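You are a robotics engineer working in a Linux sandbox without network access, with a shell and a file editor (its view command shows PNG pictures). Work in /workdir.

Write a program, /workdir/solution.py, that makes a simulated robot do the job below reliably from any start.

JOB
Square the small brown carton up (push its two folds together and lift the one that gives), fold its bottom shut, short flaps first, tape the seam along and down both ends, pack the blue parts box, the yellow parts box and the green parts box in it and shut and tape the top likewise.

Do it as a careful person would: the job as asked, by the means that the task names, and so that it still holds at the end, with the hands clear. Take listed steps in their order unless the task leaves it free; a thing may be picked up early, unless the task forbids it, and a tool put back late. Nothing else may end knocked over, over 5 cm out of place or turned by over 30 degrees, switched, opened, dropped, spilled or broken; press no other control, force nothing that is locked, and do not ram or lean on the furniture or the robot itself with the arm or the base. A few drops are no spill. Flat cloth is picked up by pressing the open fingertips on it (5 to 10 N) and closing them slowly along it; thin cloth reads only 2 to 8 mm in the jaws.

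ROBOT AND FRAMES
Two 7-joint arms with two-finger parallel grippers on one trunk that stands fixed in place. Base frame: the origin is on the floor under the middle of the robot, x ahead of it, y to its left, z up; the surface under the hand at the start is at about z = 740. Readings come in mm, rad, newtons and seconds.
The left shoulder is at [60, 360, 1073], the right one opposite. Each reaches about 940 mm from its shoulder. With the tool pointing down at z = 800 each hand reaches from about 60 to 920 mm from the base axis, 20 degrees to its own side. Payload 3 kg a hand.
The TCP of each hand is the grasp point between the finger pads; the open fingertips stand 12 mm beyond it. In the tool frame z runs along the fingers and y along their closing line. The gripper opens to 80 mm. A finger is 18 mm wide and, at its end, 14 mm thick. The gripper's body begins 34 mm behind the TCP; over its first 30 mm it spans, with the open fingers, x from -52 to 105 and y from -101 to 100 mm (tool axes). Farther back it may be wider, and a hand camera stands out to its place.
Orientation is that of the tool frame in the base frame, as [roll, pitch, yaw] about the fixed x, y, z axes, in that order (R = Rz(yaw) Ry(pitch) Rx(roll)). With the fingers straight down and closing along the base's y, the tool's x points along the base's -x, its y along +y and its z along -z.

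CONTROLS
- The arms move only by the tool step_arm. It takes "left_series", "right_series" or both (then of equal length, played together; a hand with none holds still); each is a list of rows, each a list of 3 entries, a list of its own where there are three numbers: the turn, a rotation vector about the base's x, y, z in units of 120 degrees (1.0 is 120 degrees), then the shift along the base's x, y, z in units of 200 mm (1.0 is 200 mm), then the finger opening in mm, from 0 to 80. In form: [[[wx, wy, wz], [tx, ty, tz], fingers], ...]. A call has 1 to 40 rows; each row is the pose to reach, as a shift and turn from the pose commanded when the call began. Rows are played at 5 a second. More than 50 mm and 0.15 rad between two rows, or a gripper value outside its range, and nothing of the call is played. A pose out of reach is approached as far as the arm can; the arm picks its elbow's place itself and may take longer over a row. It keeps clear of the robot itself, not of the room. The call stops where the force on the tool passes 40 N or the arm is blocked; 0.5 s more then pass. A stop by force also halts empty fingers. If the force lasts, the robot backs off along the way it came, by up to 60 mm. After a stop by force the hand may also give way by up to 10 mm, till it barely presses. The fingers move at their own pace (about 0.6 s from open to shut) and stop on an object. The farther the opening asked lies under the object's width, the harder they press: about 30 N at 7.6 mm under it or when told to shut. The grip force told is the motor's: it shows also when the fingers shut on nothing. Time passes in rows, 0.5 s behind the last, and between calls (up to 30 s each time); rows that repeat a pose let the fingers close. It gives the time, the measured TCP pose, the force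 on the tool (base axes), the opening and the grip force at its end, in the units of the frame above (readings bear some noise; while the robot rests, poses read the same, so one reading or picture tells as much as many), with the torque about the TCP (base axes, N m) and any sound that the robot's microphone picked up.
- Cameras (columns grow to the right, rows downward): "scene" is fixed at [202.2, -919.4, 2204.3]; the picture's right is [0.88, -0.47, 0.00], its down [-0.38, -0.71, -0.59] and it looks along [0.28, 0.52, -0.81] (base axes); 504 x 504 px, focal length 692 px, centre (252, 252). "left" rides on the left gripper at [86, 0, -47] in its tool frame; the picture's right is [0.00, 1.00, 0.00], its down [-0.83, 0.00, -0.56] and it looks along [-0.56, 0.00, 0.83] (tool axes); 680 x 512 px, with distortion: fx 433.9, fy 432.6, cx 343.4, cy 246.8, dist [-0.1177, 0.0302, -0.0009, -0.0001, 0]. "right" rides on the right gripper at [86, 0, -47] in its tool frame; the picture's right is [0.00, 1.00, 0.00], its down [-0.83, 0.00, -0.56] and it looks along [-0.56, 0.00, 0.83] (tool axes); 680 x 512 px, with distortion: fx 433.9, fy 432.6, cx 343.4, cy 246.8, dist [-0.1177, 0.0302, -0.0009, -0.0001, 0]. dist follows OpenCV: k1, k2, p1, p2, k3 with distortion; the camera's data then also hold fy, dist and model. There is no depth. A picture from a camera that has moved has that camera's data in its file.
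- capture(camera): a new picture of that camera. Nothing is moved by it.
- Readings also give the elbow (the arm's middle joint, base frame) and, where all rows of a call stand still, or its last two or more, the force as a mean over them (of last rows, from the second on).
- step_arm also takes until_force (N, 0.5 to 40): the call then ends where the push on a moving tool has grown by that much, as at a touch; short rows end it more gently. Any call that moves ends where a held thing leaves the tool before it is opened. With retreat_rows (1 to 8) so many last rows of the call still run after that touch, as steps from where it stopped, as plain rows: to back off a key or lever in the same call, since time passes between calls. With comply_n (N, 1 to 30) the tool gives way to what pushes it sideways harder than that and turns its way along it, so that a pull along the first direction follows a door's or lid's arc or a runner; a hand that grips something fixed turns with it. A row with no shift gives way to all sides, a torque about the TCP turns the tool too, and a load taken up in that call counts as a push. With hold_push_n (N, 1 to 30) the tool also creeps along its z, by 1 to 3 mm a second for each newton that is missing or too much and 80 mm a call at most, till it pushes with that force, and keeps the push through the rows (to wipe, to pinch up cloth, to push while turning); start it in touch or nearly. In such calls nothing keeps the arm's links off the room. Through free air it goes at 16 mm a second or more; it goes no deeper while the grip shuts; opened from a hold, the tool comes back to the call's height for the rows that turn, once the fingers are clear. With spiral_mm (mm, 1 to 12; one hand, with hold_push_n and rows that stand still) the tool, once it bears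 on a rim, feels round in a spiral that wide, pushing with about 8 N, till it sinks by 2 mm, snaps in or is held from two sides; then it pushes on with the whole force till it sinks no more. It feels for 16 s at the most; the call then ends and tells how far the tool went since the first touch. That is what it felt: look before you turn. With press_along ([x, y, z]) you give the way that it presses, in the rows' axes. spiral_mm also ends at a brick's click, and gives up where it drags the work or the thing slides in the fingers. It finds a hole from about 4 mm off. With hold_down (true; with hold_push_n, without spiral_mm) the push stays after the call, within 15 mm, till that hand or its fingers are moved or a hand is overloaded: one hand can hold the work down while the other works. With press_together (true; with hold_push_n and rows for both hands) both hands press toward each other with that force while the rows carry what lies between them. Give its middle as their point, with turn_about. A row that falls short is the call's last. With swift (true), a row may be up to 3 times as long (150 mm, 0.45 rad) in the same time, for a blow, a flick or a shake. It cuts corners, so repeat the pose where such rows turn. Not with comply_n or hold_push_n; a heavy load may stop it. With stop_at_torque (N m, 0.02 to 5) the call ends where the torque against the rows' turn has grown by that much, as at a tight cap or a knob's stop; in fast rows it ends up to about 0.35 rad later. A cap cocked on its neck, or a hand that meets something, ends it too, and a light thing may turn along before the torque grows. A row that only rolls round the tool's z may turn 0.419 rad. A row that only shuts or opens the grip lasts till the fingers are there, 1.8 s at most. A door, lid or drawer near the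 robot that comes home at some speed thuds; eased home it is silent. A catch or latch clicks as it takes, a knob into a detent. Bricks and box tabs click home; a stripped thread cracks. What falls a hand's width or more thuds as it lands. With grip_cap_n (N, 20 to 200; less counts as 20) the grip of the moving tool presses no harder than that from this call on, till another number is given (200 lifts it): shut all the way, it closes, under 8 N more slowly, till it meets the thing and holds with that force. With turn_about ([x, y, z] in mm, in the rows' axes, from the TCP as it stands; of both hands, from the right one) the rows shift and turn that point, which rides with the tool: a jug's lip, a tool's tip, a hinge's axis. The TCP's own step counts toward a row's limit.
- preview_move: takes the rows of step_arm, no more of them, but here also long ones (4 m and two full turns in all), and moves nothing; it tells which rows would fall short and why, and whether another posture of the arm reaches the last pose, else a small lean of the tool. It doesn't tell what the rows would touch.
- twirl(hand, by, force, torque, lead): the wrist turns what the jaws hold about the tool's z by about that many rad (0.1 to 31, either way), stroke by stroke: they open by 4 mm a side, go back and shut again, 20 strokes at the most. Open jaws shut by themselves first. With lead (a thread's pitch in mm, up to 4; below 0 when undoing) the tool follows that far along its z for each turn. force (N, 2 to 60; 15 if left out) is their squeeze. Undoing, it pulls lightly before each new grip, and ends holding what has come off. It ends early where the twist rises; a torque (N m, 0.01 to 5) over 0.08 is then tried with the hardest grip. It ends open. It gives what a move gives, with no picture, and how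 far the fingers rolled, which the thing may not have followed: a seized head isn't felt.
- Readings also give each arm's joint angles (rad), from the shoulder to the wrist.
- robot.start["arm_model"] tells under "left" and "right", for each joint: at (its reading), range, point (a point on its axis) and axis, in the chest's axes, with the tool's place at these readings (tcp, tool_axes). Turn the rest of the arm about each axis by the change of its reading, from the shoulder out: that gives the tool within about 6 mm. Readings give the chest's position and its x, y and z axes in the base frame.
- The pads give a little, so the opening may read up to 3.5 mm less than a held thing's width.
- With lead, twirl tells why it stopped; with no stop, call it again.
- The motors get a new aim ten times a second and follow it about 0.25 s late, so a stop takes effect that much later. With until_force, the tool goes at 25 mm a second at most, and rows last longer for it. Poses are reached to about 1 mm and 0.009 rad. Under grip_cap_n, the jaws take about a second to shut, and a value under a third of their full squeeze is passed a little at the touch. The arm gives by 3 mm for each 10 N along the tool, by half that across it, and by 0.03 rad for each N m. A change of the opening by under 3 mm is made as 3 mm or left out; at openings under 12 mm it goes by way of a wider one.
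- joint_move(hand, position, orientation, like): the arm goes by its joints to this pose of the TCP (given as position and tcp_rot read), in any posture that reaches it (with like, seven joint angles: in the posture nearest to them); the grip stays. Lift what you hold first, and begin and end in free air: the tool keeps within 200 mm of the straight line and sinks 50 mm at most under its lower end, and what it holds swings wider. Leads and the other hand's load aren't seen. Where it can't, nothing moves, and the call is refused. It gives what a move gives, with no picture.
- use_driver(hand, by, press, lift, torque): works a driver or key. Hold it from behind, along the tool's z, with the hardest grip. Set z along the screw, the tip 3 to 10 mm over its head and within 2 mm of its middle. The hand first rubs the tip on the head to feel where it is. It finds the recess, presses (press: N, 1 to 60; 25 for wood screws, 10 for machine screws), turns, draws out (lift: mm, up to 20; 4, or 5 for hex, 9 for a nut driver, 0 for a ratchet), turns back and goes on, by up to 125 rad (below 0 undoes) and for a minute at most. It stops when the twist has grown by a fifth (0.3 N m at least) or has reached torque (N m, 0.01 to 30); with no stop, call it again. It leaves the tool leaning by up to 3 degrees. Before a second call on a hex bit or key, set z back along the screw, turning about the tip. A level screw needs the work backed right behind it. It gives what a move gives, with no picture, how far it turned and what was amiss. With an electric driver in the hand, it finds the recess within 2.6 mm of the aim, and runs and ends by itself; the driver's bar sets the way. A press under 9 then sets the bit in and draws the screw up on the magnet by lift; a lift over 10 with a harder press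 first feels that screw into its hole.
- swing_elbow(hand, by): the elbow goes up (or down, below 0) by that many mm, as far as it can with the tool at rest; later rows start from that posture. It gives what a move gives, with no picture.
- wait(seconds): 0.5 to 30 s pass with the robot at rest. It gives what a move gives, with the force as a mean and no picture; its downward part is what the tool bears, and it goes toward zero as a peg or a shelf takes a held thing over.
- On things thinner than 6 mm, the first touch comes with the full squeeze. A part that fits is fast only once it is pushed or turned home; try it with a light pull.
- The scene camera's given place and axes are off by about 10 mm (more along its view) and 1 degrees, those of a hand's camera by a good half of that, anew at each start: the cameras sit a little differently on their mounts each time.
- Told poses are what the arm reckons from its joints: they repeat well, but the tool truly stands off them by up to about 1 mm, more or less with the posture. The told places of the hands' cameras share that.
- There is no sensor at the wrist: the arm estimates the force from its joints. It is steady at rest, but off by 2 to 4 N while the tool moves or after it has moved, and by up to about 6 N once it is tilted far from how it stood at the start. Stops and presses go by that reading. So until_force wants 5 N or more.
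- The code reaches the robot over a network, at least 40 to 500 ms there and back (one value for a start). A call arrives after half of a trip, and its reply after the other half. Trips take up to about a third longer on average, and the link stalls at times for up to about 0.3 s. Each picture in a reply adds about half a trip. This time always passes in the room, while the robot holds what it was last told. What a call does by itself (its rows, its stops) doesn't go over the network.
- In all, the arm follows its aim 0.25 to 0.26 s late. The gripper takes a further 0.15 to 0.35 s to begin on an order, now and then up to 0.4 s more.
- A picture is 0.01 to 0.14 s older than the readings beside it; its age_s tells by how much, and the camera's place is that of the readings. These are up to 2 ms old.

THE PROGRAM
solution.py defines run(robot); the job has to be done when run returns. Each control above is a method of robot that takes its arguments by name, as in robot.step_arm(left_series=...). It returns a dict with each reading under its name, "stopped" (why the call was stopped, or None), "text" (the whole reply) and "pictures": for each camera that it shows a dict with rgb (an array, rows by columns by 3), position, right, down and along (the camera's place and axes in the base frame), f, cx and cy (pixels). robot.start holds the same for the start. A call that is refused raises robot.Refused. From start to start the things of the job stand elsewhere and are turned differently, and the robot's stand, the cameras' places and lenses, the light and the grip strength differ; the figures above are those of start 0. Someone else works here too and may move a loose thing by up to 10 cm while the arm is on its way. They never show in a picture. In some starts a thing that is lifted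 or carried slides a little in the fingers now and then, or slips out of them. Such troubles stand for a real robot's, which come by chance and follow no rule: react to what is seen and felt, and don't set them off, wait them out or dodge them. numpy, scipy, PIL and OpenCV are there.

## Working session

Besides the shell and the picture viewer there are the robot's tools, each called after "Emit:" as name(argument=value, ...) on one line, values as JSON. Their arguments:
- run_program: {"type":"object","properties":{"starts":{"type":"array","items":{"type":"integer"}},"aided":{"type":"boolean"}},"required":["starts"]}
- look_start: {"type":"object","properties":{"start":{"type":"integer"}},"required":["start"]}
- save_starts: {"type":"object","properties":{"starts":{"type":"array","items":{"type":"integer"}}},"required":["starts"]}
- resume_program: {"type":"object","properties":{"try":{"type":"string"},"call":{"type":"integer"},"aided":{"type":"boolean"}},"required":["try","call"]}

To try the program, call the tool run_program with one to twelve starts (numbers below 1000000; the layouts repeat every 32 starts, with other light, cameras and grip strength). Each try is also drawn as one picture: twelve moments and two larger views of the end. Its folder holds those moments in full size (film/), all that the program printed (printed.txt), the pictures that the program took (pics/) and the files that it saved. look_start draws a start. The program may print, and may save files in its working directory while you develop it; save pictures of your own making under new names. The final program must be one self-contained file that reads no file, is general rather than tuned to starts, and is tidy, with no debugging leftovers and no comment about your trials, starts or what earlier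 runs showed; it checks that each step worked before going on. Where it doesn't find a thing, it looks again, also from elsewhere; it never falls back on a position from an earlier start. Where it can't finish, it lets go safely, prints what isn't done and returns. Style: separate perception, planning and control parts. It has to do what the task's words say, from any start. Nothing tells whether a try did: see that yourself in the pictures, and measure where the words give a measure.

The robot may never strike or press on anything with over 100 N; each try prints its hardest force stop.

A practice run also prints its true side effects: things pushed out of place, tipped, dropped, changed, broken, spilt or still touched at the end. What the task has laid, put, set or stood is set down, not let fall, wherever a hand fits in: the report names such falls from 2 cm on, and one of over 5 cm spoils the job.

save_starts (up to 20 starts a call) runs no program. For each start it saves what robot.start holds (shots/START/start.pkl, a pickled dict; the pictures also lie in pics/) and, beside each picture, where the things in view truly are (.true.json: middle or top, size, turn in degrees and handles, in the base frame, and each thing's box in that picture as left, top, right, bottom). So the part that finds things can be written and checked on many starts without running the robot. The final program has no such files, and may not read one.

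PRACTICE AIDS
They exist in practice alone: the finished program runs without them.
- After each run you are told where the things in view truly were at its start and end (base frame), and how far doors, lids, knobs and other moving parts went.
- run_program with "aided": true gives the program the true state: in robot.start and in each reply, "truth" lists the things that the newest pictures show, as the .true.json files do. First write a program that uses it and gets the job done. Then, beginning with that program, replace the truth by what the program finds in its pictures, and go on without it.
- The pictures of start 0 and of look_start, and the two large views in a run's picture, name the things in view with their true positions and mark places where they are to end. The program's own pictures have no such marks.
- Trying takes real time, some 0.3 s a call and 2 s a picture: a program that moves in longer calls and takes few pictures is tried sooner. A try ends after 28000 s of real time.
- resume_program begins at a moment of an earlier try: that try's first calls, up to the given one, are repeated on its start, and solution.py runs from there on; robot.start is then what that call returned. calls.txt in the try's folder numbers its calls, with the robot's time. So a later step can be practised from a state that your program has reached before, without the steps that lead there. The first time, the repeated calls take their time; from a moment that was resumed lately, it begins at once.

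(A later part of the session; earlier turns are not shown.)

```bash
cd /workdir; cat src/4_plan.py
```

```text
# ======================================================================================
# Planning
# ======================================================================================

SHOULDERS = {'left': vec(60, 360, 0), 'right': vec(60, -360, 0)}
UPRIGHT_REACH, LEANING_REACH = 778.0, 912.0
STATION_XY, STATION_YAW = (670.0, -210.0), 80.0
PARKED = {'left': Pose((480, 380, 1080), spin=-20), 'right': Pose((450, -560, 1080))}
PARKED_JOINTS = {'left': (0.0, -0.39, -0.04, 2.46, -0.02, 1.08, -0.38), 'right': (-0.47, -0.34, 0.0, 2.41, 0.0, 1.07, -0.47)}


# Poses of the left and the right hand from which the whole table is seen, and shifts of them for another look.
SURVEY = [(Pose((500, 110, 1080)), Pose((500, -260, 1080))),
          (Pose((560, 40, 1030), spin=25), Pose((520, -520, 1080), spin=10)),
          (Pose((520, 280, 1070), spin=-30), Pose((600, -340, 1040), spin=-50)),
          (Pose((640, 240, 1060), spin=-85), Pose((650, -520, 1060), spin=75)),
          (Pose.leaning((690, 170, 1040), -30, 15, -140), Pose.leaning((720, -420, 1040), 20, 15, 135)),
          (Pose.leaning((690, 90, 1050), 0, 34, -180), Pose.leaning((690, -300, 1050), 0, 34, 180))]
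SURVEY_SHIFTS = (vec(0, 0, 0), vec(-30, -90, 30), vec(-10, 90, 10))


def station(rim, opening=88, flaps=(0, 0, 0, 0)):
    return Carton((*STATION_XY, rim), STATION_YAW, opening, flaps)


def headroom(carton):
    """The height from which on a hand, and a parts box in it, pass over the carton."""
    if carton.p[2] == TABLE:
        return TABLE + 160 + 90 * sin(carton.opening)
    return carton.p[2] + 155


# The gun as discs (middle, radius, height), and where the right hand comes near it (x, y, height of its underside).
GUN_DISCS = [(GUN_HUB, 58, 54), (vec(178, -33, 0), 16, 54)] + [(x * X, 10, 43) for x in range(-114, 14, 12)]
SQUARING_ZONES = [((-95, 115), (-345, -280), 50), ((-20, 40), (-422, -345), 45), ((-30, 50), (-335, -290), 0)]
CLAMP_ZONES = [((-200, -80), (-35, 35), 20)]


def gun_room(gun, frame, zones):
    """How much room the lying gun leaves to some zones of a frame."""
    gaps = []
    for (middle, radius, height), (x, y, underside) in itertools.product(GUN_DISCS, zones):
        if height > underside:
            spot, (low, high) = frame.local(gun.points(middle))[:2], np.transpose([x, y])
            gaps.append(np.linalg.norm(spot - np.clip(spot, low, high)) - radius)
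    return min(gaps)


def gun_in_reach(gun):
    """The place nearest to the gun's at which the right hand can take it from straight above."""
    out = (gun.p - SHOULDERS['right']) * (1, 1, 0)
    excess = np.linalg.norm(out) - UPRIGHT_REACH
    return gun if excess < 0 else Frame(gun.p - (excess + 14) * unit(out), gun.yaw)


def gun_rest(home):
    """Where to keep the gun while it is still needed: near its home, in reach, and out of the way of turning the carton over."""
    places = [gun_in_reach(Frame(home.p - aside * Y, home.yaw)) for aside in range(0, 121, 15)]
    return next((place for place in places if gun_room(place, station(RIM_UPRIGHT), CLAMP_ZONES) > 15), places[-1])


def squaring_place(flat, gun):
    """Where the flat carton has to lie: its bottom flaps out over the table's edge, its right fold clear of the gun."""
    hinge = flat.points((-WALL_HEIGHT / 2, LEFT_FOLD, 0))[0]
    if 570 < hinge < 600 and abs(flat.yaw) < 7 and -310 < flat.p[1] < 20 and gun_room(gun, flat, SQUARING_ZONES) > 7:
        return flat
    places = [Frame((588 + WALL_HEIGHT / 2, y, TABLE), 0) for y in range(-300, 11, 10)]
    return min(places, key=lambda place: abs(place.p[1] - flat.p[1]) + 20 * max(16 - gun_room(gun, place, SQUARING_ZONES), 0))


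def beyond(start, goal, extra):
    """A frame a little past the goal, to make up for what the arm and the fingertips give."""
    return Frame(goal.p + extra * unit(goal.p - start.p), goal.yaw + 0.4 * extra * np.clip(goal.yaw - start.yaw, -1, 1))


def slide_pose(flat, above):
    """The right hand's pose with its open fingers on the middle of the flat carton."""
    return flat.pose((0, -85, 13.3 + above), by=TIP)


def squaring_pose(flat, angle):
    """The right hand's pose that keeps the right fold pressed in while the tube is open by `angle`."""
    inward = np.interp(angle, [2, 8, 12, 30, 41, 60, 90], [15, 15, 11, 11, 6, 5, 5])
    down = np.interp(angle, [2, 41, 90], [3.3, 4, 7])
    return flat.pose((10, -131 - SHORT_WALL * cos(angle) + inward, 18.9 + SHORT_WALL * sin(angle) - down), spin=90)


def stop_pose(flat, angle):
    """The left hand's pose that backs the left fold, giving room to the rising wall."""
    room = max(0, np.interp(angle, [60, 90], [43, 48]) - 49 / np.tan(np.radians(angle)))
    return flat.pose((-10, LEFT_FOLD + 6 + room, np.interp(angle, [50, 60], [13.4, 15])), -90, 1.5, -90)


def prop_pose(lying, angle, clear=0.0):
    """The left hand's pose that folds the lying tube's left bottom flap in by `angle`."""
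    hinge = vec(-WALL_HEIGHT / 2, HALF_LENGTH, 61)
    face = hinge + 60 * vec(-cos(angle), -sin(angle), 0) + clear * vec(-sin(angle), cos(angle), 0)
    return lying.pose(face + 14 * Y, 0, 86, -180, by=TIP)


def pinch_pose(centre, pitch, yaw, back=0.0):
    """The left hand's pose on the back bottom flap of a tube that is pitched from standing to lying."""
    grasp = vec(HALF_WIDTH, 50, WALL_HEIGHT / 2 + LONG_HINGE + FLAP - 23 + back)
    return Pose.leaning(centre + turn(yaw * Z) @ turn(-pitch * Y) @ grasp, yaw, pitch, yaw - 90)


def watch_pose(carton, hand):
    """A pose from which the hand's camera sees the standing carton's flaps and one of its long walls."""
    return carton.pose((280, 20, 210), -180, 70, 0) if hand == 'left' else carton.pose((-135, 0, 265), 0, 55, -180)


def short_flap_pose(carton, end, angle, above=0.0):
    """The right hand's pose with its shut fingers on the edge of a short flap."""
    if angle <= 90:
        reach = FLAP + above - np.interp(angle, [15, 40, 60], [4, 1, 0])
        along, up = reach * sin(angle), reach * cos(angle) + CARD / 2 * sin(angle)
    else:
        along, up = (FLAP - 14) * sin(angle) + 14, (FLAP - 14) * cos(angle) + CARD / 2
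    return carton.pose((-25, end * (HALF_LENGTH - along), up), 0, 10, -180, by=TIP_FAR_SIDE)


def short_hold_pose(carton, up):
    """The right hand's pose with an open finger on each short flap, leaning clear of the left long flap."""
    return carton.pose((-11, 0, up + CARD / 2), 0, 28, -180, by=TIP_FAR_SIDE)


def long_flap_pose(carton, side, angle, above=0.0):
    """The left hand's pose with its shut fingers on the edge of a long flap, at the near end."""
    reach = FLAP + above - np.interp(angle, [15, 40, 60], [5, 2, 0])
    across = HALF_WIDTH - (reach - 4) * sin(angle)
    up = LONG_HINGE + reach * cos(angle) + CARD / 2 * sin(angle)
    return carton.pose((side * across, 95, up), -90, 70, -270, by=TIP_FAR_SIDE)


def long_hold_pose(carton, up):
    """The left hand's pose with an open finger on each long flap, at the near end."""
    return carton.pose((0, 88, up + LONG_HINGE + CARD / 2), -90, 70, -270, by=TIP_FAR_SIDE)


def side_hold_pose(carton, up):
    """The left hand's pose on the shut left flap, beside the way of the gun."""
    return carton.pose((62, 30, up + LONG_HINGE + CARD / 2), -180, 55, -180, by=TIP_CAMERA_SIDE)


# The roller's way: its middle along the seam and up, and the slope of the gun's handle. It leads
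# up the far wall, along the seam and down the near wall, and swings wide of the two corners.
# On the walls it goes ever deeper, which keeps the push up as the handle turns in the jaws.
GUN_WAITS = Pose((580, -500, 1000))
TAPE_START = (-158, -62, 86)
UP_FAR_WALL = [(-128, -62, 86), (-121, -34, 86), (-116, -6, 86)]
OVER_FAR_CORNER = [(-134, -1, 87), (-134, 14, 89), (-126, 22, 90), (-114, 22, 90), (-114, 15, 90)]
SEAM_MIDDLE, SEAM_END = (0, 15, 90), (121, 15, 90)
OVER_NEAR_CORNER = [(131, 21, 88), (144, 19, 80), (146, 10, 45), (144, -2, 30)]
DOWN_NEAR_WALL = [(130, -4, 22), (127, -30, 22), (124, -54, 22)]
TEAR_OFF = [(160, -56, 45), (215, -40, 72)]
# How far the arm gives when the roller bears on the seam as it should.
SEAM_GIVE = 5.6


class GunHold:
    """How the gun sits in the right hand: how wide its handle looked when it was taken, its sag and its shift."""

    def __init__(self, widths, along):
        self.widths, self.sag, self.shift = widths, 0.0, along * X

    def hand_poses(self, *poses):
        """The poses that bring the gun to where these would, if it sat just as it should."""
        axes = [pose.R @ turn(-self.sag * Y) for pose in poses]
        return [Pose.from_matrix(pose.p - R @ self.shift, R, pose.spin) for pose, R in zip(poses, axes)]


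SEAM_SPOTS = np.array([(0, y, LONG_HINGE + CARD) for y in range(-110, 111, 10)], float)


def tail_spots(end):
    return np.array([(0, end * (HALF_LENGTH + CARD / 2), -down) for down in range(8, 45, 4)], float)


def tail_view_way(carton, end):
    """The right hand's way to where its camera sees the tape on an end wall."""
    if end > 0:
        return [Pose((600, -400, 1100), spin=20), Pose((470, -220, 1080)), carton.pose((0, HALF_LENGTH + 84, 50), -90, 25, -90)]
    return [Pose((640, -380, 1100), spin=40), carton.pose((0, -HALF_LENGTH, 140), spin=90), carton.pose((0, -HALF_LENGTH, 36), spin=90)]


def gun_way(carton, marks):
    """The right hand's poses that take the gun's roller through these marks."""
    spots = [vec(*marks[0])]
    for a, b in zip(np.array(marks, float), np.array(marks[1:], float)):
        count = int(np.ceil(max(np.linalg.norm(b[:2] - a[:2]) / (4 if max(a[1], b[1]) < 10 else 7), abs(b[2] - a[2]) / 4)))
        spots += list(np.linspace(a, b, count + 1)[1:])
    return [carton.pose((0, along, up), 0, 90, -90 - slope, by=ROLLER) for along, up, slope in spots]


CLAMP_DEPTH, CLAMP_LEAN, CLAMP_SQUEEZE = 75.0, 78.0, 9.0


def clamp_poses(centre, yaw, rolled, clear, lean):
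    """Both hands' poses on the long walls of a carton that has been rolled over by `rolled`.

    Leaning hands bear on the upper edges of their fingertips.
    """
    frame, wall = Frame(centre, yaw), HALF_WIDTH + CARD / 2 + clear
    by, up = (TIP, 0) if lean == 90 else (TIP_CAMERA_SIDE if rolled > 90 else TIP_FAR_SIDE, 9)
    return {'left': frame.pose((wall, 0, up), -180, lean, -180 + rolled, by=by),
            'right': frame.pose((-wall, 0, up), 0, lean, -rolled, by=by)}


def together(steps):
    return {hand: [step[hand] for step in steps] for hand in HANDS}


GRASP_DEPTH, GRASP_OFFSET = 7.0, 7.0
HAND_MIDDLE = 26.5


def grasp_pose(box, spin, above=0.0):
    return Pose(box.p + (box.size[2] - GRASP_DEPTH + above) * Z - GRASP_OFFSET * vec(-cos(spin), -sin(spin), 0), spin=spin)


# How far along the seam, and with what roll, the hand gets to either end of the carton that it
# nearly fills. Rolled toward the far end, the forearm would soon meet the near flap.
PACKING = {1: (26.0, 14.0), -1: (-18.0, -3.0), 0: (0.0, 2.0)}


def packing_pose(carton, height, along, roll):
    """The right hand's pose in the open carton; `height` is over the table."""
    return carton.pose((HAND_MIDDLE, along, TABLE + height - carton.p[2]), 90, roll, 0)


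def inside_view_pose(carton):
    return carton.pose((50, 0, 215), 180, 18, 0)


def drag_pose(hand, box, point, above):
    """A pose with the shut fingers on top of a box that is taken to `point`, leaning as far as it takes to reach the box."""
    out = (box.p - SHOULDERS[hand])[:2]
    lean, nearer = np.interp(np.hypot(*out), [740, 880], [8, 42]), np.clip(np.hypot(*out) - 876, 0, 19)
    frame = Frame(point + (box.size[2] + above) * Z, heading(out))
    return frame.pose((-nearer, 0, 0), 0, lean, -180 if hand == 'left' else 180, by=TIP_FAR_SIDE)


MIDDLE_SPIN = {'left': -59.0, 'right': 59.0}
STEP_COSTS = vec(0, 1, 2, 5, 6)
HAND_OUTLINE = np.array([(x, side * y, 0) for x, y in ((-105, 30), (-70, 30), (-29, 102), (29, 102), (52, 45), (0, 60))
                         for side in (1, -1)], float) + GRASP_OFFSET * X
LEANING_OUTLINE = np.array([(x, y, 0) for x in (-220, -140, -60, 20) for y in (-102, 0, 102)], float)
FINGER_MARKS = np.array([(x, side * y, 0) for x in (-16, 0, 16) for y in (35, 46) for side in (1, -1)], float)


class Room:
    """How far places on the table are from a set of outlines."""

    def __init__(self, outlines, taken=None):
        self.distance = map_distances(outlines, taken)

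    def around(self, places, yaws, shape):
        """The room left round the points of a shape that is put at each place with each yaw."""
        c, s = cos(yaws)[..., None], sin(yaws)[..., None]
        turned = np.stack([c * shape[:, 0] - s * shape[:, 1], s * shape[:, 0] + c * shape[:, 1]], -1)
        cells = np.clip(map_cells(places[..., None, :2] + turned), 0, np.subtract(MAP_SHAPE, 1))
        return self.distance[cells[..., 0], cells[..., 1]].min(-1)


class BoxPlanner:
    """Finds the fewest drags and lifts that get the parts boxes to where the hands can take them.

    `lying` and `standing` are the outlines of what is low and what is tall on the table now,
    `needed` those of the room that later steps need, and `later` that of the carton to be packed.
    """

    def __init__(self, clutter, lying, standing, needed, later):
        behind, brink = rectangle((905, 1200), 900), rectangle((0, BRINK), 900)
        self.clutter, self.fixed = clutter, [*lying, *standing, brink]
        self.tall, self.tall_later = Room([*standing, behind]), Room([later, behind])
        self.upright, self.upright_later = Room(standing), Room([later])
        self.needed, self.known = Room(needed), {}
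        self.places = np.array([(x, y, TABLE) for x in range(584, 880, 12) for y in range(-150, 340, 12)], float)

    def spins(self, hand, places, yaws, tall):
        """The spin with which the hand can take a box from above; not a number where it cannot."""
        out = places - SHOULDERS[hand]
        middle = heading(out) + MIDDLE_SPIN[hand]
        first = middle + wrap(yaws - middle, 180)
        spins = np.full(np.shape(first), np.nan)
        for spin in (first - np.copysign(180, first - middle), first):
            fits = (abs(spin - middle) < 148) & (tall.around(places, spin, HAND_OUTLINE) > 10)
            spins = np.where(fits & (np.hypot(out[..., 0], out[..., 1]) < UPRIGHT_REACH), spin, spins)
        return spins

    @staticmethod
    def reaches(hand, places, upright):
        """Whether the hand, leaning away from its shoulder, gets on top of a box at each place."""
        out = places - SHOULDERS[hand]
        return (np.hypot(out[..., 0], out[..., 1]) < LEANING_REACH) & (upright.around(places, heading(out), LEANING_OUTLINE) > 8)

    def steps_left(self, places, yaws, size):
        """How many more moves a box at each place needs before the right hand can pack it; over 2 if it cannot stay there."""
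        can = lambda hand, tall: ~np.isnan(self.spins(hand, places, yaws, tall))
        aside = self.needed.around(places, yaws, over_rectangle(*size[:2] / 2)) > 4
        return np.select([aside & can('right', self.tall_later), aside & can('left', self.tall_later),
                          aside & self.reaches('left', places, self.upright_later),
                          can('left', self.tall) | can('right', self.tall)], [0, 1, 2, 3], 4)

    def room(self, boxes, colour):
        clutter = self.clutter & (Room([boxes[colour].outline()]).distance > 6)
        return Room(self.fixed + [box.outline() for other, box in boxes.items() if other != colour], clutter)

    def fingers_fit(self, boxes, colour):
        box = boxes[colour]
        others = Room([other.outline() for name, other in boxes.items() if name != colour], self.clutter)
        return others.around(box.p, np.array(box.yaw), FINGER_MARKS) > 4

    def need(self, boxes, colour):
        box = boxes[colour]
        steps = int(self.steps_left(box.p, np.array(box.yaw), box.size))
        return steps if self.fingers_fit(boxes, colour) else max(steps, 2)

    def prospects(self, yaw, size):
        """For a box with this yaw at each of the places: the steps left, and the hands that can put it there."""
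        key = round(yaw), size[1]
            yaws = np.full(len(self.places), yaw)
            shifted = [self.places + 8 * way for way in (X, -X, Y, -Y)]
            self.known[key] = (np.max([self.steps_left(places, yaws, size) for places in shifted], 0),
                               {hand: ~np.isnan(self.spins(hand, self.places, yaws, self.tall)) for hand in HANDS})

    def some_move(self, boxes, colour, liking):
        """The best move of one box, as (cost, kind, hand, the box afterwards), given a liking for one direction."""
        box, room, places = boxes[colour], self.room(boxes, colour), self.places
        outline = over_rectangle(*box.size[:2] / 2)
        reach = lambda hand, p: np.linalg.norm((p - SHOULDERS[hand])[..., :2], axis=-1)
        takers = [hand for hand in HANDS if not np.isnan(self.spins(hand, box.p, np.array(box.yaw), self.tall))]
        options = []
        if takers and self.fingers_fit(boxes, colour):
            options += [('lift', hand, yaw, self.prospects(yaw, box.size)[1][hand])
                       for hand in takers for yaw in np.arange(0.0, 180, 30)]
        else:
            way = box.p + np.linspace(0.1, 1, 8)[:, None, None] * (places - box.p)
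            squeeze = min(9, room.around(box.p, np.array(box.yaw), outline) - 3)
            free = room.around(way, np.array(box.yaw), outline).min(0) > max(squeeze, 1)
            options += [('drag', hand, box.yaw, free & (reach(hand, places) < max(reach(hand, box.p), 860)) & self.reaches(hand, places, self.upright))
                        for hand in HANDS if self.reaches(hand, box.p, self.upright)]
        found = []
        for kind, hand, yaw, fits in options:
            gaps = room.around(places, np.array(yaw), outline)
            cost = np.where(fits & (gaps > 11), np.interp(gaps, [11, 25, 45], [1.9, 1.25, 1]), np.inf)
            cramped = room.around(places, np.array(yaw), FINGER_MARKS) < 8
            rank = cost + STEP_COSTS[self.prospects(yaw, box.size)[0]] + cramped + (places - box.p) @ liking
            best = rank.argmin()
            found.append((rank[best], (cost[best], kind, hand, Box(places[best], yaw, box.size))))
        rank, move = min(found, key=lambda entry: entry[0], default=(np.inf, None))
        return move if np.isfinite(rank) else None

    def plan(self, boxes, allowed):
        """Moves, as (colour, kind, hand, box), after which no box needs more steps than it is allowed."""
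        dice, best, least = np.random.default_rng(0), None, 18.0
        for attempt in range(400):
            state, moves, spent = dict(boxes), [], 0.0
            for _ in range(12):
                needs = {colour: self.need(state, colour) for colour in state}
                over = [colour for colour, most in allowed.items() if needs[colour] > most]
                if not over and spent + 0.9 * sum(needs.values()) < least:
                    best, least = moves, spent + 0.9 * sum(needs.values())
                if not over or spent + len(over) > least:
                    break
                colour = dice.choice(over if dice.random() < 0.65 else list(state))
                move = self.some_move(state, colour, np.append(dice.normal(0, dice.choice([1 / 300, 1 / 60]), 2), 0))
                if move:
                    state[colour], spent = move[3], spent + move[0]
                    moves.append((colour, *move[1:]))
            if best is not None and attempt >= 20 * len(best):
                break
        if best is None:
            raise Trouble('there is no way to get the parts boxes within reach')
        return best


def footprint(carton, margin):
    return carton.points(rectangle(HALF_WIDTH + margin, HALF_LENGTH + margin))


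def clamp_room(carton):
    """The room beside the carton that the left hand needs to turn it over."""
    return carton.points(rectangle((HALF_WIDTH + 35, HALF_WIDTH + 112), 36))


def clearing_planner(clutter, flat, place):
    """The planner for the time when the carton still lies flat, and is to be squared up at `place`."""
    outline, carton = rectangle(138, (RIGHT_FOLD, LEFT_FOLD)), station(RIM_BOTTOM_UP)
    needed = [hull(flat.points(outline), place.points(outline)), place.points(rectangle((-250, 25), (0, 190))),
              place.points(rectangle((0, 150), (0, 150))), footprint(carton, 30), clamp_room(carton.moved((-5, -14, 0)))]
    return BoxPlanner(clutter, [flat.points(outline)], [], needed, footprint(carton, 8))


def turning_planner(clutter, carton):
    goal = station(RIM_UPRIGHT)
    needed = [clamp_room(carton), hull(footprint(carton, 15), footprint(goal, 15))]
    return BoxPlanner(clutter, [], [footprint(carton, 4)], needed, footprint(goal, 8))


def packing_planner(clutter, carton):
    return BoxPlanner(clutter, [], [footprint(carton, 4)], [], footprint(carton, 4))
```

```bash
cd /workdir; sed -n 1,330p src/5_job.py
```

```text
# ======================================================================================
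# The job
# ======================================================================================

SHUT = dict.fromkeys(range(4), 90)
PATIENCE, MOST_STEPS = 12, 90


class Job:
    """Does whichever step the carton's state calls for. Each step ends with a look at what it has done."""

    def __init__(self, robot):
        self.arms = Arms(robot)
        self.eyes = Eyes(robot, self.arms)
        self.carton = self.gun = self.gun_home = self.gun_hold = self.clutter = None
        self.boxes, self.taped = dict.fromkeys(COLOURS), set()
        self.unsure = True
        self.put_down = None

    def run(self):
        troubles = 0
        for _ in range(MOST_STEPS):
            step = self.next_step()
            if step is None or troubles == PATIENCE:
                break
            try:
                step()
            except Trouble as trouble:
                print(f'Trouble in {step.__name__}: {trouble}.')
                troubles += 1
                self.let_go(holding=not isinstance(trouble, Slip))
        self.let_go()
        left = self.not_done()
        print('Not done: ' + '; '.join(left) + '.' if left else 'Done.')

    def next_step(self):
        if self.unsure:
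            return self.look_round
        rim, flaps = self.carton.p[2], self.carton.flaps
        if rim == TABLE:
            return self.square_up if self.carton.opening < 65 else self.stand_up
        if rim == RIM_UPRIGHT and self.boxes:
            return self.pack
        if rim in self.taped:
            return self.turn_over if rim == RIM_BOTTOM_UP else None if self.gun_is_home() else self.return_gun
        if min(flaps[1::2]) < 52 and max(flaps[::2]) < 25:
            return self.fold_short
        return self.fold_long if min(flaps[::2]) < 25 else self.tape_seam

    def not_done(self):
        squared = self.carton is not None and self.carton.opening > 65
        steps = {'squaring the carton up': squared, 'shutting and taping its bottom': RIM_BOTTOM_UP in self.taped,
                 **{f'packing the {colour} parts box': colour not in self.boxes for colour in COLOURS},
                 'shutting and taping its top': RIM_UPRIGHT in self.taped, 'putting the tape gun back': self.gun_is_home()}
        return [step for step, done in steps.items() if not done]

    def let_go(self, holding=True):
        """Put down what is held and take both hands out of the way."""
        put_down, self.put_down, self.unsure = self.put_down, None, True
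        for action in [put_down] * bool(holding and put_down) + [lambda hand=hand: self.withdraw(hand) for hand in HANDS[::-1]]:
            try:
                action()
            except Trouble as trouble:
                print(f'Trouble in letting go: {trouble}.')

    def withdraw(self, hand):
        here = self.arms.aim[hand]
        if here.p[2] < self.headroom():
            on_top = self.carton is not None and TABLE < self.carton.p[2] < here.p[2] + 15
            self.arms.move(**{hand: here + 50 * (Z if on_top else -here.R[:, 2])}, step=15)
        self.park(hand)

    # ---- Getting about ----

    def headroom(self):
        return headroom(self.carton) if self.carton else TABLE + 160

    def high_way(self, hand, pose):
        here = self.arms.aim[hand]
        return [here + max(self.headroom() - here.p[2], 0) * Z, pose + max(self.headroom() - pose.p[2], 0) * Z, pose]

    def park(self, *hands):
        arms = self.arms
        away = [hand for hand in hands if np.linalg.norm(arms.aim[hand].p - PARKED[hand].p) > 10]
        if away:
            arms.move(**{hand: self.high_way(hand, PARKED[hand]) for hand in away})
        for hand in away:
            arms.take_posture(hand, PARKED_JOINTS[hand])

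    def hover(self, hand, pose):
        """Bring a hand over its work by a high way, with the other one parked."""
        self.park(HANDS[1 - HANDS.index(hand)])
        self.arms.move(**{hand: self.high_way(hand, pose)})

    def turned_like(self, hand, pose):
        here = self.arms.aim[hand]
        return abs(here.spin - pose.spin) < 30 and np.linalg.norm(here.swing - pose.swing) < 50

    # ---- Looking ----

    def look_round(self):
        """Find all things anew, from further places if need be."""
        views, raised = [], 0 if self.carton is None else 80
        for shift in SURVEY_SHIFTS:
            for left, right in SURVEY:
                self.arms.move(left=left + (shift + raised * Z), right=right + (shift + raised * Z), rest=1)
                views += self.eyes.look(*HANDS)
            views = self.eyes.checked(views)
            carton, gun = find_carton(views, self.carton, RIM_BOTTOM_UP in self.taped), fit_gun(views, self.gun)
            if carton and carton.p[2] == RIM_UPRIGHT and self.boxes:
                self.carton = carton
                self.hover('right', inside_view_pose(carton))
                self.look_inside()
            boxes = {colour: fit_box(views, colour, box) for colour, box in self.boxes.items()}
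            missing = [name for name, thing in {'carton': carton, 'tape gun': gun, **boxes}.items() if thing is None]
            if not missing:
                break
        else:
            raise Trouble('not found: ' + ', '.join(missing))
        self.carton, self.gun, self.boxes, self.unsure = carton, gun, boxes, False
        if self.clutter is None:
            known = [carton_model(TABLE)(*carton_values(carton))] + [box_blocks(box.size, *box.p[:2], box.yaw) for box in boxes.values()]
            self.clutter, self.gun_home = map_clutter(views, np.concatenate(known)), gun
        self.park(*HANDS)

    def look_inside(self):
        """Strike the parts boxes that lie in the carton off those that are still to be packed."""
        views = self.eyes.look('right')
        self.boxes = {colour: box for colour, box in self.boxes.items() if not lies_in(views, colour, self.carton)}

    def see_carton(self, *hands, guess=None, load=()):
        carton = fit_carton(self.eyes.look(*hands, load=load), guess or self.carton)[1]
        if carton is None:
            raise Trouble('the carton is not as it should be')
        self.carton = carton
        return carton

    def check_carton(self, *hands):
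        if not carton_stays(self.eyes.look(*hands), self.carton):
            raise Trouble('the carton has moved')

    def watch(self, *hands):
        """Bring hands to where their cameras see the standing carton."""
        ways = {}
        for hand in hands:
            pose = watch_pose(self.carton, hand)
            if self.turned_like(hand, pose):
                ways[hand] = self.high_way(hand, pose)[::2]
            else:
                self.park(hand)
                ways[hand] = [Pose((560, 230, 1130), spin=-20), pose] if hand == 'left' else [pose]
        self.arms.move(**ways)

    def see_box(self, hand, colour):
        """Look at a parts box again. True if it lies where it was taken to be."""
        box = self.boxes[colour]
        found = fit_box(self.eyes.look(hand), colour, box)
        if found is None:
            self.arms.move(**{hand: self.arms.aim[hand] + 170 * Z})
            found = fit_box(self.eyes.look(hand), colour, box)
        if found is None:
            raise Trouble(f'the {colour} parts box is not where it was')
        self.boxes[colour] = found
        return np.linalg.norm(found.p - box.p) < 10 and abs(wrap(found.yaw - box.yaw, 180)) < 12 and found.size is box.size

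    # ---- Squaring up ----

    def square_up(self):
        for extra in (6, 8, 11, 15, 20):
            place = squaring_place(self.carton, self.gun)
            self.arrange(clearing_planner(self.clutter, self.carton, place), dict.fromkeys(COLOURS, 2))
            self.park(*HANDS)
            if place is self.carton:
                self.push_folds()
                return self.prop()
            self.slide_carton(place, extra)
        raise Trouble('the flat carton does not slide into place')

    def slide_carton(self, place, extra):
        arms, flat = self.arms, self.carton
        arms.move(left=Pose((500, flat.p[1] + 190, 1040), spin=-30), right=[80, slide_pose(flat, 250)])
        flat = self.see_carton(*HANDS)
        arms.move(right=slide_pose(flat, 25))
        self.check_carton('left')
        arms.move(right=slide_pose(flat, 10))
        arms.move(right=slide_pose(flat, -6), step=6, rest=1, touching=True)
        arms.move(right=slide_pose(beyond(flat, place, extra), -6), step=10, swing=2, rest=1, touching=True)
        arms.move(right=[slide_pose(place, 5), slide_pose(place, 250)])
        self.see_carton(*HANDS, guess=Carton(place.p, place.yaw, flat.opening))

    def push_folds(self):
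        """Push the two folds together and lift the right one, which gives."""
        arms, flat = self.arms, self.carton
        wide = lambda above: {'left': stop_pose(flat, flat.opening) + (11 * flat.R[:, 1] + above * Z),
                              'right': squaring_pose(flat, flat.opening) + (-26 * flat.R[:, 1] + above * Z)}
        arms.move(left=[12, wide(110)['left']], right=[30, wide(110)['right']])
        flat = self.see_carton(*HANDS)
        arms.move(**wide(30), step=20)
        self.check_carton(*HANDS)
        arms.move(**wide(8), step=11)
        arms.move(**wide(0), step=2.5)
        arms.move(left=stop_pose(flat, flat.opening), right=squaring_pose(flat, flat.opening), step=4, rest=2, touching=True)
        angles = [angle for angle in (3, 4, 5, 6.5, 8, 10, 12, *range(15, 94, 3), 95, 92, 89.5) if angle > flat.opening]
        arms.move(left=[stop_pose(flat, angle) for angle in angles], right=[squaring_pose(flat, angle) for angle in angles], touching=True)

    def prop(self):
        """Bend one short flap in while the right hand holds the tube square, so that it stays open."""
        arms, lying = self.arms, Carton(self.carton.p, self.carton.yaw, 89)
        arms.move(left=[lying.pose((-20, 200, 130), spin=-90), 0, lying.pose((-130, 200, 200), 20, 50, -130),
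                        lying.pose((-230, 90, 190), 0, 86, -180)])
        self.carton = lying
        lying = self.see_carton('left')
        arms.move(left=[prop_pose(lying, 0, 15) + vec(-50, 0, 60), prop_pose(lying, 0, 15)])
        arms.move(left=[prop_pose(lying, angle, -3) for angle in range(0, 91, 6)], step=6, rest=2, touching=True)
        arms.move(left=[prop_pose(lying, 60, 10), prop_pose(lying, 30, 25), lying.pose((-200, 80, 70), 0, 86, -180),
                        lying.pose((-230, 50, 190), 0, 88, -180)], step=20)
        corner = arms.aim['right']
        arms.move(right=[corner + 9 * Z, corner + vec(0, -15, 45)], step=5)
        arms.move(right=[80, lying.pose((-60, -220, 330), spin=55)])
        self.see_carton(*HANDS, guess=Carton(lying.p, lying.yaw, 85, (0, 42, 0, 0)))

    def stand_up(self):
        """Take the lying tube by its upper bottom flap and stand it on its top flaps."""
        arms, lying = self.arms, self.carton
        centre, yaw = lying.points((0, -SHORT_WALL / 2 * cos(lying.opening), HALF_WIDTH + CARD / 2)), lying.yaw
        arms.move(left=[40, lying.pose((-230, 50, 190), 0, 88, -180), pinch_pose(centre, 90, yaw, 50)],
                  right=lying.pose((-60, -220, 330), spin=55))
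        self.check_carton('right')
        arms.move(left=pinch_pose(centre, 90, yaw), step=15)
        self.put_down = lambda: self.release_flap()
        if not 1.5 < arms.grip('left', 0) < 7:
            raise Trouble('the flap is not in the fingers')
        self.park('right')
        goal = station(RIM_BOTTOM_UP, 82, lying.flaps)
        aloft, middle = vec(560, -190, 935), goal.p - WALL_HEIGHT / 2 * Z
        way = [pinch_pose(centre + 70 * Z, 90, yaw), pinch_pose(aloft, 90, yaw)]
        way += [pinch_pose(aloft, 90 * (1 - t), yaw + (goal.yaw - yaw) * t) for t in np.linspace(0, 1, 22)]
        arms.move(left=way + [pinch_pose(middle + 50 * Z, 0, goal.yaw)], step=20)
        self.carton = goal
        arms.move(left=pinch_pose(middle + 28 * Z, 0, goal.yaw), step=8)
        self.release_flap()
        self.watch(*HANDS)
        self.see_carton(*HANDS)

    def release_flap(self):
        arms, self.put_down = self.arms, None
        if arms.gap('left') > 1.5:
            arms.move(left=arms.aim['left'] + -45 * Z, step=3, touching=True, until_force=5)
        arms.grip('left', 30)
        arms.move(left=arms.aim['left'] + -50 * arms.aim['left'].R[:, 2])

    # ---- Folding ----

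    def fold_short(self):
        """Bend a short flap well past shut, since it springs back."""
        arms, carton = self.arms, self.carton
        end = -1 if carton.flaps[SHORT_FLAP[-1]] < 52 else 1
        self.watch(*HANDS)
        arms.move(right=[0, short_flap_pose(carton, end, 0, 70), short_flap_pose(carton, end, 0, 15)])
        self.check_carton('left')
        arms.move(right=short_flap_pose(carton, end, 0), step=5, rest=1, touching=True)
        arms.move(right=[short_flap_pose(carton, end, angle) for angle in range(4, 121, 4)], rest=2, touching=True)
        arms.move(right=arms.aim['right'] + 140 * Z, step=15)
        arms.opening['right'] = 80
        self.watch(*HANDS)
        self.see_carton(*HANDS, guess=carton.with_flaps({SHORT_FLAP[end]: 75}))

    def bring_left(self, pose):
        """Bring the left hand to a pose over the carton's near end."""
        if not self.turned_like('left', pose):
            self.park('left')
            self.arms.move(left=[Pose((490, 120, 1100), spin=-20), Pose.leaning((470, 0, 1100), 20, 45, -120),
                                 long_flap_pose(self.carton, 1, 0, 40) + 70 * self.carton.R[:, 1]])
        self.arms.move(left=pose)

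    def fold_long(self):
        """Bend a long flap shut; the first one while the right hand holds the short flaps down."""
        arms, carton = self.arms, self.carton
        side = 1 if carton.flaps[LONG_FLAP[1]] < 25 else -1
        out, bend = side * carton.R[:, 0], lambda first, last: [long_flap_pose(carton, side, a) for a in range(first, last + 1, 3)]
        self.watch('right')
        arms.opening['left'] = 0
        self.bring_left(long_flap_pose(carton, side, 0, 35))
        self.check_carton('right')
        if side == 1:
            arms.move(right=[80, short_hold_pose(carton, 110)])
            arms.move(right=short_hold_pose(carton, -2), step=10, rest=1, touching=True)
        arms.move(left=long_flap_pose(carton, side, 0, 15))
        arms.move(left=long_flap_pose(carton, side, 0), step=5, rest=1, touching=True)
        arms.move(left=bend(3, 60), rest=1, touching=True)
        if side == 1:
            arms.move(right=[short_hold_pose(carton, 20) + -8 * out, short_hold_pose(carton, 130) + -20 * out], step=12)
        arms.move(left=bend(63, 90), rest=2, touching=True)
        pressed = arms.aim['left']
        arms.move(left=[pressed + (45 * Z + 15 * out), pressed + (110 * Z + 15 * out)], step=15)
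        self.watch('right')
        self.see_carton(*HANDS, guess=carton.with_flaps({LONG_FLAP[side]: 42, 1: 80, 3: 80}))

    # ---- Taping ----

    def tape_seam(self):
        arms, carton = self.arms, self.carton
        self.watch('right')
        arms.opening['left'] = 80
        self.bring_left(long_hold_pose(carton, 100))
        arms.move(left=long_hold_pose(carton, 75))
        arms.move(left=long_hold_pose(carton, -13), step=6, rest=2, touching=True)
        carton = self.see_carton(*HANDS, guess=carton.with_flaps(SHUT))
        self.take_gun()
        self.lay_tape()
        self.put_gun()
        self.inspect_tape()
        self.taped.add(carton.p[2])

    def see_gun(self):
        """Look at the tape gun again. True if it lies where it was taken to be; else it now belongs where it was moved to."""
        gun = self.gun
        found = fit_gun(self.eyes.look('right'), gun)
        if found is None:
            self.arms.move(right=gun_in_reach(gun).pose((-30, 0, 280)))
            found = fit_gun(self.eyes.look('right'), gun)
        if found is None:
            raise Trouble('the tape gun is not where it was')
        self.gun, moved = found, np.linalg.norm(found.p - gun.p)
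        if moved > 20:
            self.gun_home = found
        return moved < 8
```

```bash
cd /workdir; sed -n 331,620p src/5_job.py
```

```text
    def grasp_gun(self, back):
        """Shut the fingers on the gun's handle, `back` from the usual place. False if the gun has been moved."""
        arms, pose = self.arms, lambda above: self.gun.pose((-back, 0, above))
        arms.opening['right'] = 60
        arms.move(right=[arms.aim['right'] + max(pose(170).p[2] - arms.aim['right'].p[2], 0) * Z, pose(170)])
        if not self.see_gun():
            return False
        gun = self.gun
        arms.move(right=pose(45), step=35)
        if not self.see_gun():
            return False
        self.gun = gun
        arms.move(right=pose(0), step=25)
        self.put_down = lambda: arms.grip('right', 60)
        if abs(arms.grip('right', 0) - GUN_HANDLE) > 3:
            raise Trouble('the tape gun is not in the fingers')
        return True

    def release_gun(self, place):
        self.put_down = None
        self.arms.grip('right', 60)
        self.arms.move(right=self.arms.aim['right'] + 170 * Z)
        self.gun = fit_gun(self.eyes.look('right'), place) or place

    def slide_gun(self, place):
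        """Slide the gun over the table by the end of its handle, which is nearer to the robot."""
        if self.grasp_gun(85):
            self.arms.move(right=place.pose((-85, 0, 0)), step=10, swing=3, rest=1, touching=True)
            self.release_gun(place)

    def take_gun(self):
        self.arms.move(right=Pose((600, -430, 1080), spin=-20))
        for _ in range(6):
            if gun_in_reach(self.gun) is not self.gun:
                self.slide_gun(gun_in_reach(self.gun))
            elif self.grasp_gun(0):
                along = self.gun.local(self.arms.measured('right').p)[0]
                self.gun_hold, self.put_down = GunHold(handle_widths(*self.eyes.look('right')), along), self.put_gun
                return self.arms.move(right=[self.gun.pose((0, 0, 80)), GUN_WAITS], step=25)
        raise Trouble('the tape gun does not stay where it is')

    def see_gun_hold(self):
        """See how the gun sits in the fingers by now. False if that cannot be told."""
        hold = self.gun_hold
        found = gun_sag(*self.eyes.look('right'), self.arms.measured('right'), hold.widths)
        if found:
            hold.sag, hold.shift[2] = found
        return bool(found)

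    def put_gun(self):
        arms, place = self.arms, gun_rest(self.gun_home)
        over = lambda *heights: self.gun_hold.hand_poses(*[place.pose((0, 0, above)) for above in heights])
        if arms.gap('right') > GUN_HANDLE / 2:
            if np.linalg.norm(arms.aim['right'].swing) > 20:
                arms.move(right=[arms.aim['right'] + 100 * Z, GUN_WAITS + 130 * Z, GUN_WAITS], step=25, swing=5)
            arms.move(right=over(80), step=30, swing=6)
            self.see_gun_hold()
            arms.move(right=over(80, 15), step=30)
            arms.move(right=over(-1), step=4, rest=1, touching=True)
            self.release_gun(place)

    def gun_is_home(self):
        gun, home = self.gun, self.gun_home
        return home is None or np.linalg.norm(gun.p - home.p) < 22 and abs(wrap(gun.yaw - home.yaw)) < 12

    def return_gun(self):
        self.park(*HANDS)
        self.slide_gun(self.gun_home)

    def lay_tape(self):
        arms, carton, hold, done = self.arms, self.carton, self.gun_hold, [TAPE_START]

        def roll(*marks):
            arms.move(right=hold.hand_poses(*gun_way(carton, [done[-1], *marks])), rest=1, touching=True)
            done.extend(marks)

        def bear_down():
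            for _ in range(5):
                missing = SEAM_GIVE - arms.lag('right')[2]
                if abs(missing) < 1:
                    return
                hold.shift[0] += missing
                roll()
            raise Trouble('the roller does not bear on the seam')

        start = gun_way(carton, done)[0]
        arms.move(right=[Pose.leaning((680, -420, 1120), 80, 60, -55), start + 130 * Z, start], step=25, swing=5, rest=1)
        if not self.see_gun_hold():
            raise Trouble('the tape gun does not sit right in the fingers')
        roll(UP_FAR_WALL[0])
        roll(*UP_FAR_WALL[1:])
        roll(*OVER_FAR_CORNER)
        bear_down()
        roll(SEAM_MIDDLE)
        bear_down()
        arms.move(left=long_hold_pose(carton, 30) + 30 * carton.R[:, 1], step=10)
        arms.move(left=[Pose.leaning(carton.points((170, 130, 110)), 0, 25, -150), side_hold_pose(carton, 70), side_hold_pose(carton, 15)])
        arms.move(left=side_hold_pose(carton, -12), step=5, rest=1, touching=True)
        roll(SEAM_END)
        roll(*OVER_NEAR_CORNER, DOWN_NEAR_WALL[0])
        roll(*DOWN_NEAR_WALL[1:])
        roll(*TEAR_OFF)
        arms.move(right=[arms.aim['right'] + vec(0, -60, 130), Pose.leaning((520, -440, 1130), 80, 50, -70), GUN_WAITS], step=30, swing=6)
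        arms.move(left=[side_hold_pose(carton, 20), side_hold_pose(carton, 120) + 60 * carton.R[:, 0]], step=15)

    def inspect_tape(self):
        """See that the flaps stay shut by themselves, and that the tape runs along the seam and down both ends."""
        arms = self.arms
        self.park(*HANDS)
        self.watch(*HANDS)
        views = self.eyes.look(*HANDS)
        carton = fit_carton(views, self.carton.with_flaps(SHUT))[1]
        if carton is None:
            raise Trouble('the flaps have not stayed shut')
        self.carton = carton
        if not tape_shows(views, carton, SEAM_SPOTS):
            raise Trouble('the tape does not cover the whole seam')
        self.park('left')
        for end in (-1, 1):
            way = tail_view_way(carton, end)
            arms.move(right=way)
            views = self.eyes.look('right')
            arms.move(right=way[-2::-1])
            if not tape_shows(views, carton, tail_spots(end)):
                raise Trouble('the tape does not reach down both ends')

    # ---- Turning over ----

    def turn_over(self):
        """Clamp the carton between both hands, roll it over and stand it on its taped bottom."""
        arms, goal = self.arms, station(RIM_UPRIGHT)
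        self.arrange(turning_planner(self.clutter, self.carton), dict.fromkeys(COLOURS, 2))
        self.park(*HANDS)
        carton = self.carton
        centre, yaw = carton.p - CLAMP_DEPTH * Z, carton.yaw
        wide = clamp_poses(centre + 130 * Z, yaw, 0, 70, CLAMP_LEAN)
        arms.move(left=[80, Pose((560, 200, 1100), spin=-60), wide['left']], right=[0, Pose((620, -450, 1080)), wide['right']])
        self.check_carton(*HANDS)
        arms.move(**together([clamp_poses(centre + up * Z, yaw, 0, clear, CLAMP_LEAN) for up, clear in ((60, 25), (0, 12))]), step=20)
        arms.move(**clamp_poses(centre, yaw, 0, -CLAMP_SQUEEZE, CLAMP_LEAN), step=4, rest=2, touching=True)
        self.put_down = self.lower_clamp
        self.check_clamp()
        aloft, down = vec(*goal.p[:2], 940), goal.p + (CLAMP_DEPTH - WALL_HEIGHT) * Z
        clamp = lambda point, yaw, rolled, lean: clamp_poses(point, yaw, rolled, -CLAMP_SQUEEZE, lean)
        arms.move(**together([clamp(centre + t * (aloft - centre), yaw + t * (goal.yaw - yaw), 0, np.interp(t, [0.2, 1], [CLAMP_LEAN, 90]))
                              for t in np.linspace(0, 1, 11)[1:]]), rest=1, touching=True)
        self.check_clamp()
        arms.move(**together([clamp(aloft, goal.yaw, rolled, 90) for rolled in range(5, 181, 5)]), rest=1, touching=True)
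        self.carton = goal
        self.check_clamp()
        arms.move(**together([clamp(aloft + t * (down + 15 * Z - aloft), goal.yaw, 180, np.interp(t, [0, 0.7], [90, CLAMP_LEAN]))
                              for t in np.linspace(0, 1, 13)[1:]]), rest=1, touching=True)
        arms.move(**clamp(down - Z, goal.yaw, 180, CLAMP_LEAN), step=3, rest=1, touching=True)
        self.put_down = None
        arms.move(**clamp_poses(down, goal.yaw, 180, 15, CLAMP_LEAN), step=4)
        arms.move(**together([clamp_poses(down + up * Z, goal.yaw, 180, clear, CLAMP_LEAN) for up, clear in ((50, 45), (210, 70))]))
        self.see_carton(*HANDS)
        arms.move(left=PARKED['left'] + 20 * Z, right=Pose((600, -380, 1100), spin=-60))
        self.park(*HANDS)

    def check_clamp(self):
        across = unit(self.arms.aim['left'].p - self.arms.aim['right'].p)
        if (self.arms.lag('left') - self.arms.lag('right')) @ across < CLAMP_SQUEEZE:
            raise Trouble('the carton is not between the hands')

    def lower_clamp(self):
        aims = self.arms.aim
        self.arms.move(**{hand: aims[hand] + min(TABLE + 85 - aims[hand].p[2], 0) * Z for hand in HANDS}, step=5, touching=True, until_force=6)
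        self.arms.move(**{hand: aims[hand] + -25 * aims[hand].R[:, 2] for hand in HANDS}, step=5)

    # ---- The parts boxes ----

    def arrange(self, planner, allowed):
        """Move parts boxes until none needs more steps to be packed than it is allowed."""
        for _ in range(6):
            moves = planner.plan(self.boxes, allowed)
            if not moves:
                return
            all(self.drag_box(colour, hand, goal) if kind == 'drag' else self.lift_box(colour, hand, goal, planner)
                for colour, kind, hand, goal in moves)
        raise Trouble('the parts boxes do not stay where they are put')

    def approach(self, hand, colour, pose_at, heights):
        """Come down over a parts box, with a look at each height. True if it has stayed where it was."""
        for above in heights:
            pose = pose_at(self.boxes[colour], above)
            if above == heights[0]:
                self.hover(hand, pose)
            else:
                self.arms.move(**{hand: pose}, step=35)
            if not self.see_box(hand, colour):
                return False
        return True

    def pick(self, hand, colour, planner):
        arms, box = self.arms, self.boxes[colour]
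        spin = float(planner.spins(hand, box.p, np.array(box.yaw), planner.tall))
        grasp = lambda box, above=0: grasp_pose(box, spin + wrap(box.yaw - spin, 180), above)
        arms.opening[hand] = box.size[1] + 14
        if not self.approach(hand, colour, grasp, (130, 35)):
            return False
        taken = grasp(self.boxes[colour])
        arms.move(**{hand: taken}, step=12, rest=1)
        self.put_down = lambda: self.set_box(hand, taken, box.size)
        arms.grip(hand, 0)
        self.check_hold(hand, box.size)
        return True

    def check_hold(self, hand, size):
        if abs(self.arms.gap(hand) - size[1]) > 5:
            raise Trouble('the parts box is not in the fingers')

    def set_box(self, hand, pose, size):
        arms, self.put_down = self.arms, None
        if arms.gap(hand) < 20:
            return
        if np.linalg.norm(arms.aim[hand].p - pose.p) > 30:
            arms.move(**{hand: self.high_way(hand, pose + 15 * Z)}, step=30)
        arms.move(**{hand: pose + -0.5 * Z}, step=4, rest=1, touching=True)
        arms.grip(hand, size[1] + 14)
        arms.move(**{hand: pose + 130 * Z})

    def lift_box(self, colour, hand, goal, planner):
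        arms = self.arms
        if not self.pick(hand, colour, planner):
            return False
        start, end = arms.aim[hand], grasp_pose(goal, float(planner.spins(hand, goal.p, np.array(goal.yaw), planner.tall)))
        between = [start.blend(end, share) for share in np.linspace(0, 1, 20)]
        cramped = min(planner.tall.around(pose.p, np.array(pose.spin), HAND_OUTLINE) for pose in between) < 3
        up = (self.headroom() - start.p[2] if cramped else 60) * Z
        arms.move(**{hand: [start + up, end + up, end + 15 * Z]}, step=30)
        self.check_hold(hand, goal.size)
        self.set_box(hand, end, goal.size)
        self.boxes[colour] = goal
        return self.see_box(hand, colour)

    def drag_box(self, colour, hand, goal):
        arms = self.arms
        arms.opening[hand] = 0.0
        back = lambda box, above: -0.35 * (above - 12) * unit((box.p - SHOULDERS[hand]) * (1, 1, 0))
        if not self.approach(hand, colour, lambda box, above: drag_pose(hand, box, box.p, above) + back(box, above), (110, 12)):
            return False
        box = self.boxes[colour]
        arms.move(**{hand: drag_pose(hand, box, box.p, -3)}, step=4, rest=1, touching=True)
        arms.move(**{hand: drag_pose(hand, box, goal.p + 3 * unit(goal.p - box.p), -3)}, step=9, rest=1, touching=True)
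        arms.move(**{hand: drag_pose(hand, box, goal.p, 110)}, step=30)
        self.boxes[colour] = goal
        return self.see_box(hand, colour)

    def pack(self):
        """Lay the next parts box in the carton: the first two go to its ends, the last one between them."""
        arms, colour, end = self.arms, next(iter(self.boxes)), (0, -1, 1)[len(self.boxes) - 1]
        planner = packing_planner(self.clutter, self.carton)
        self.arrange(planner, {colour: 0})
        if not self.pick('right', colour, planner):
            return
        size, (along, roll) = self.boxes[colour].size, PACKING[end]
        rest = CARD + (size[2] - GRASP_DEPTH) * cos(roll) + size[1] / 2 * sin(abs(roll)) + 2.7 * (end < 0)
        arms.move(right=self.high_way('right', packing_pose(self.carton, 285, roll, roll)), step=30)
        self.watch('left')
        self.check_hold('right', size)
        carton = self.see_carton(*HANDS, load=[held_box_blocks(arms.measured('right'), size)])
        arms.move(right=packing_pose(carton, 245, roll, roll))
        way = [packing_pose(carton, 110, roll, roll), packing_pose(carton, rest + 14, along, roll)]
        if arms.move(right=way, step=5, rest=1, touching=True, until_force=10):
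            raise Trouble('something is in the way in the carton')
        arms.move(right=packing_pose(carton, rest - 1, along, roll), step=3, rest=1, touching=True, until_force=8)
        self.put_down = None
        arms.grip('right', size[1] + 16)
        arms.move(right=packing_pose(carton, rest + 36, along - 4 * end, roll), step=10, touching=True)
        if end:
            self.push_to_end(end)
        arms.move(right=[packing_pose(carton, 85, 0, 0), packing_pose(carton, 250, 0, 0), inside_view_pose(carton)], step=20)
        self.look_inside()
        if colour in self.boxes:
            raise Trouble(f'the {colour} parts box is not in the carton')
        self.see_carton(*HANDS)

    def push_to_end(self, end):
        """Go down beside the box that was just laid in, and shove it to the carton's end by opening the fingers."""
        arms, carton, beside = self.arms, self.carton, PACKING[-end]
        arms.move(right=[0, packing_pose(carton, 78, *beside)], step=8, swing=4, rest=2, touching=True)
        arms.move(right=packing_pose(carton, 52, *beside), step=6, touching=True)
        way = [packing_pose(carton, 48, 4 * -end, 3), packing_pose(carton, 42, 9 * end, 2)]
        way += [item for opening in range(10, 81, 10) for item in (opening, way[-1])]
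        arms.move(right=way, step=5, swing=3, rest=2, touching=True)


def run(robot):
    Job(robot).run()
```

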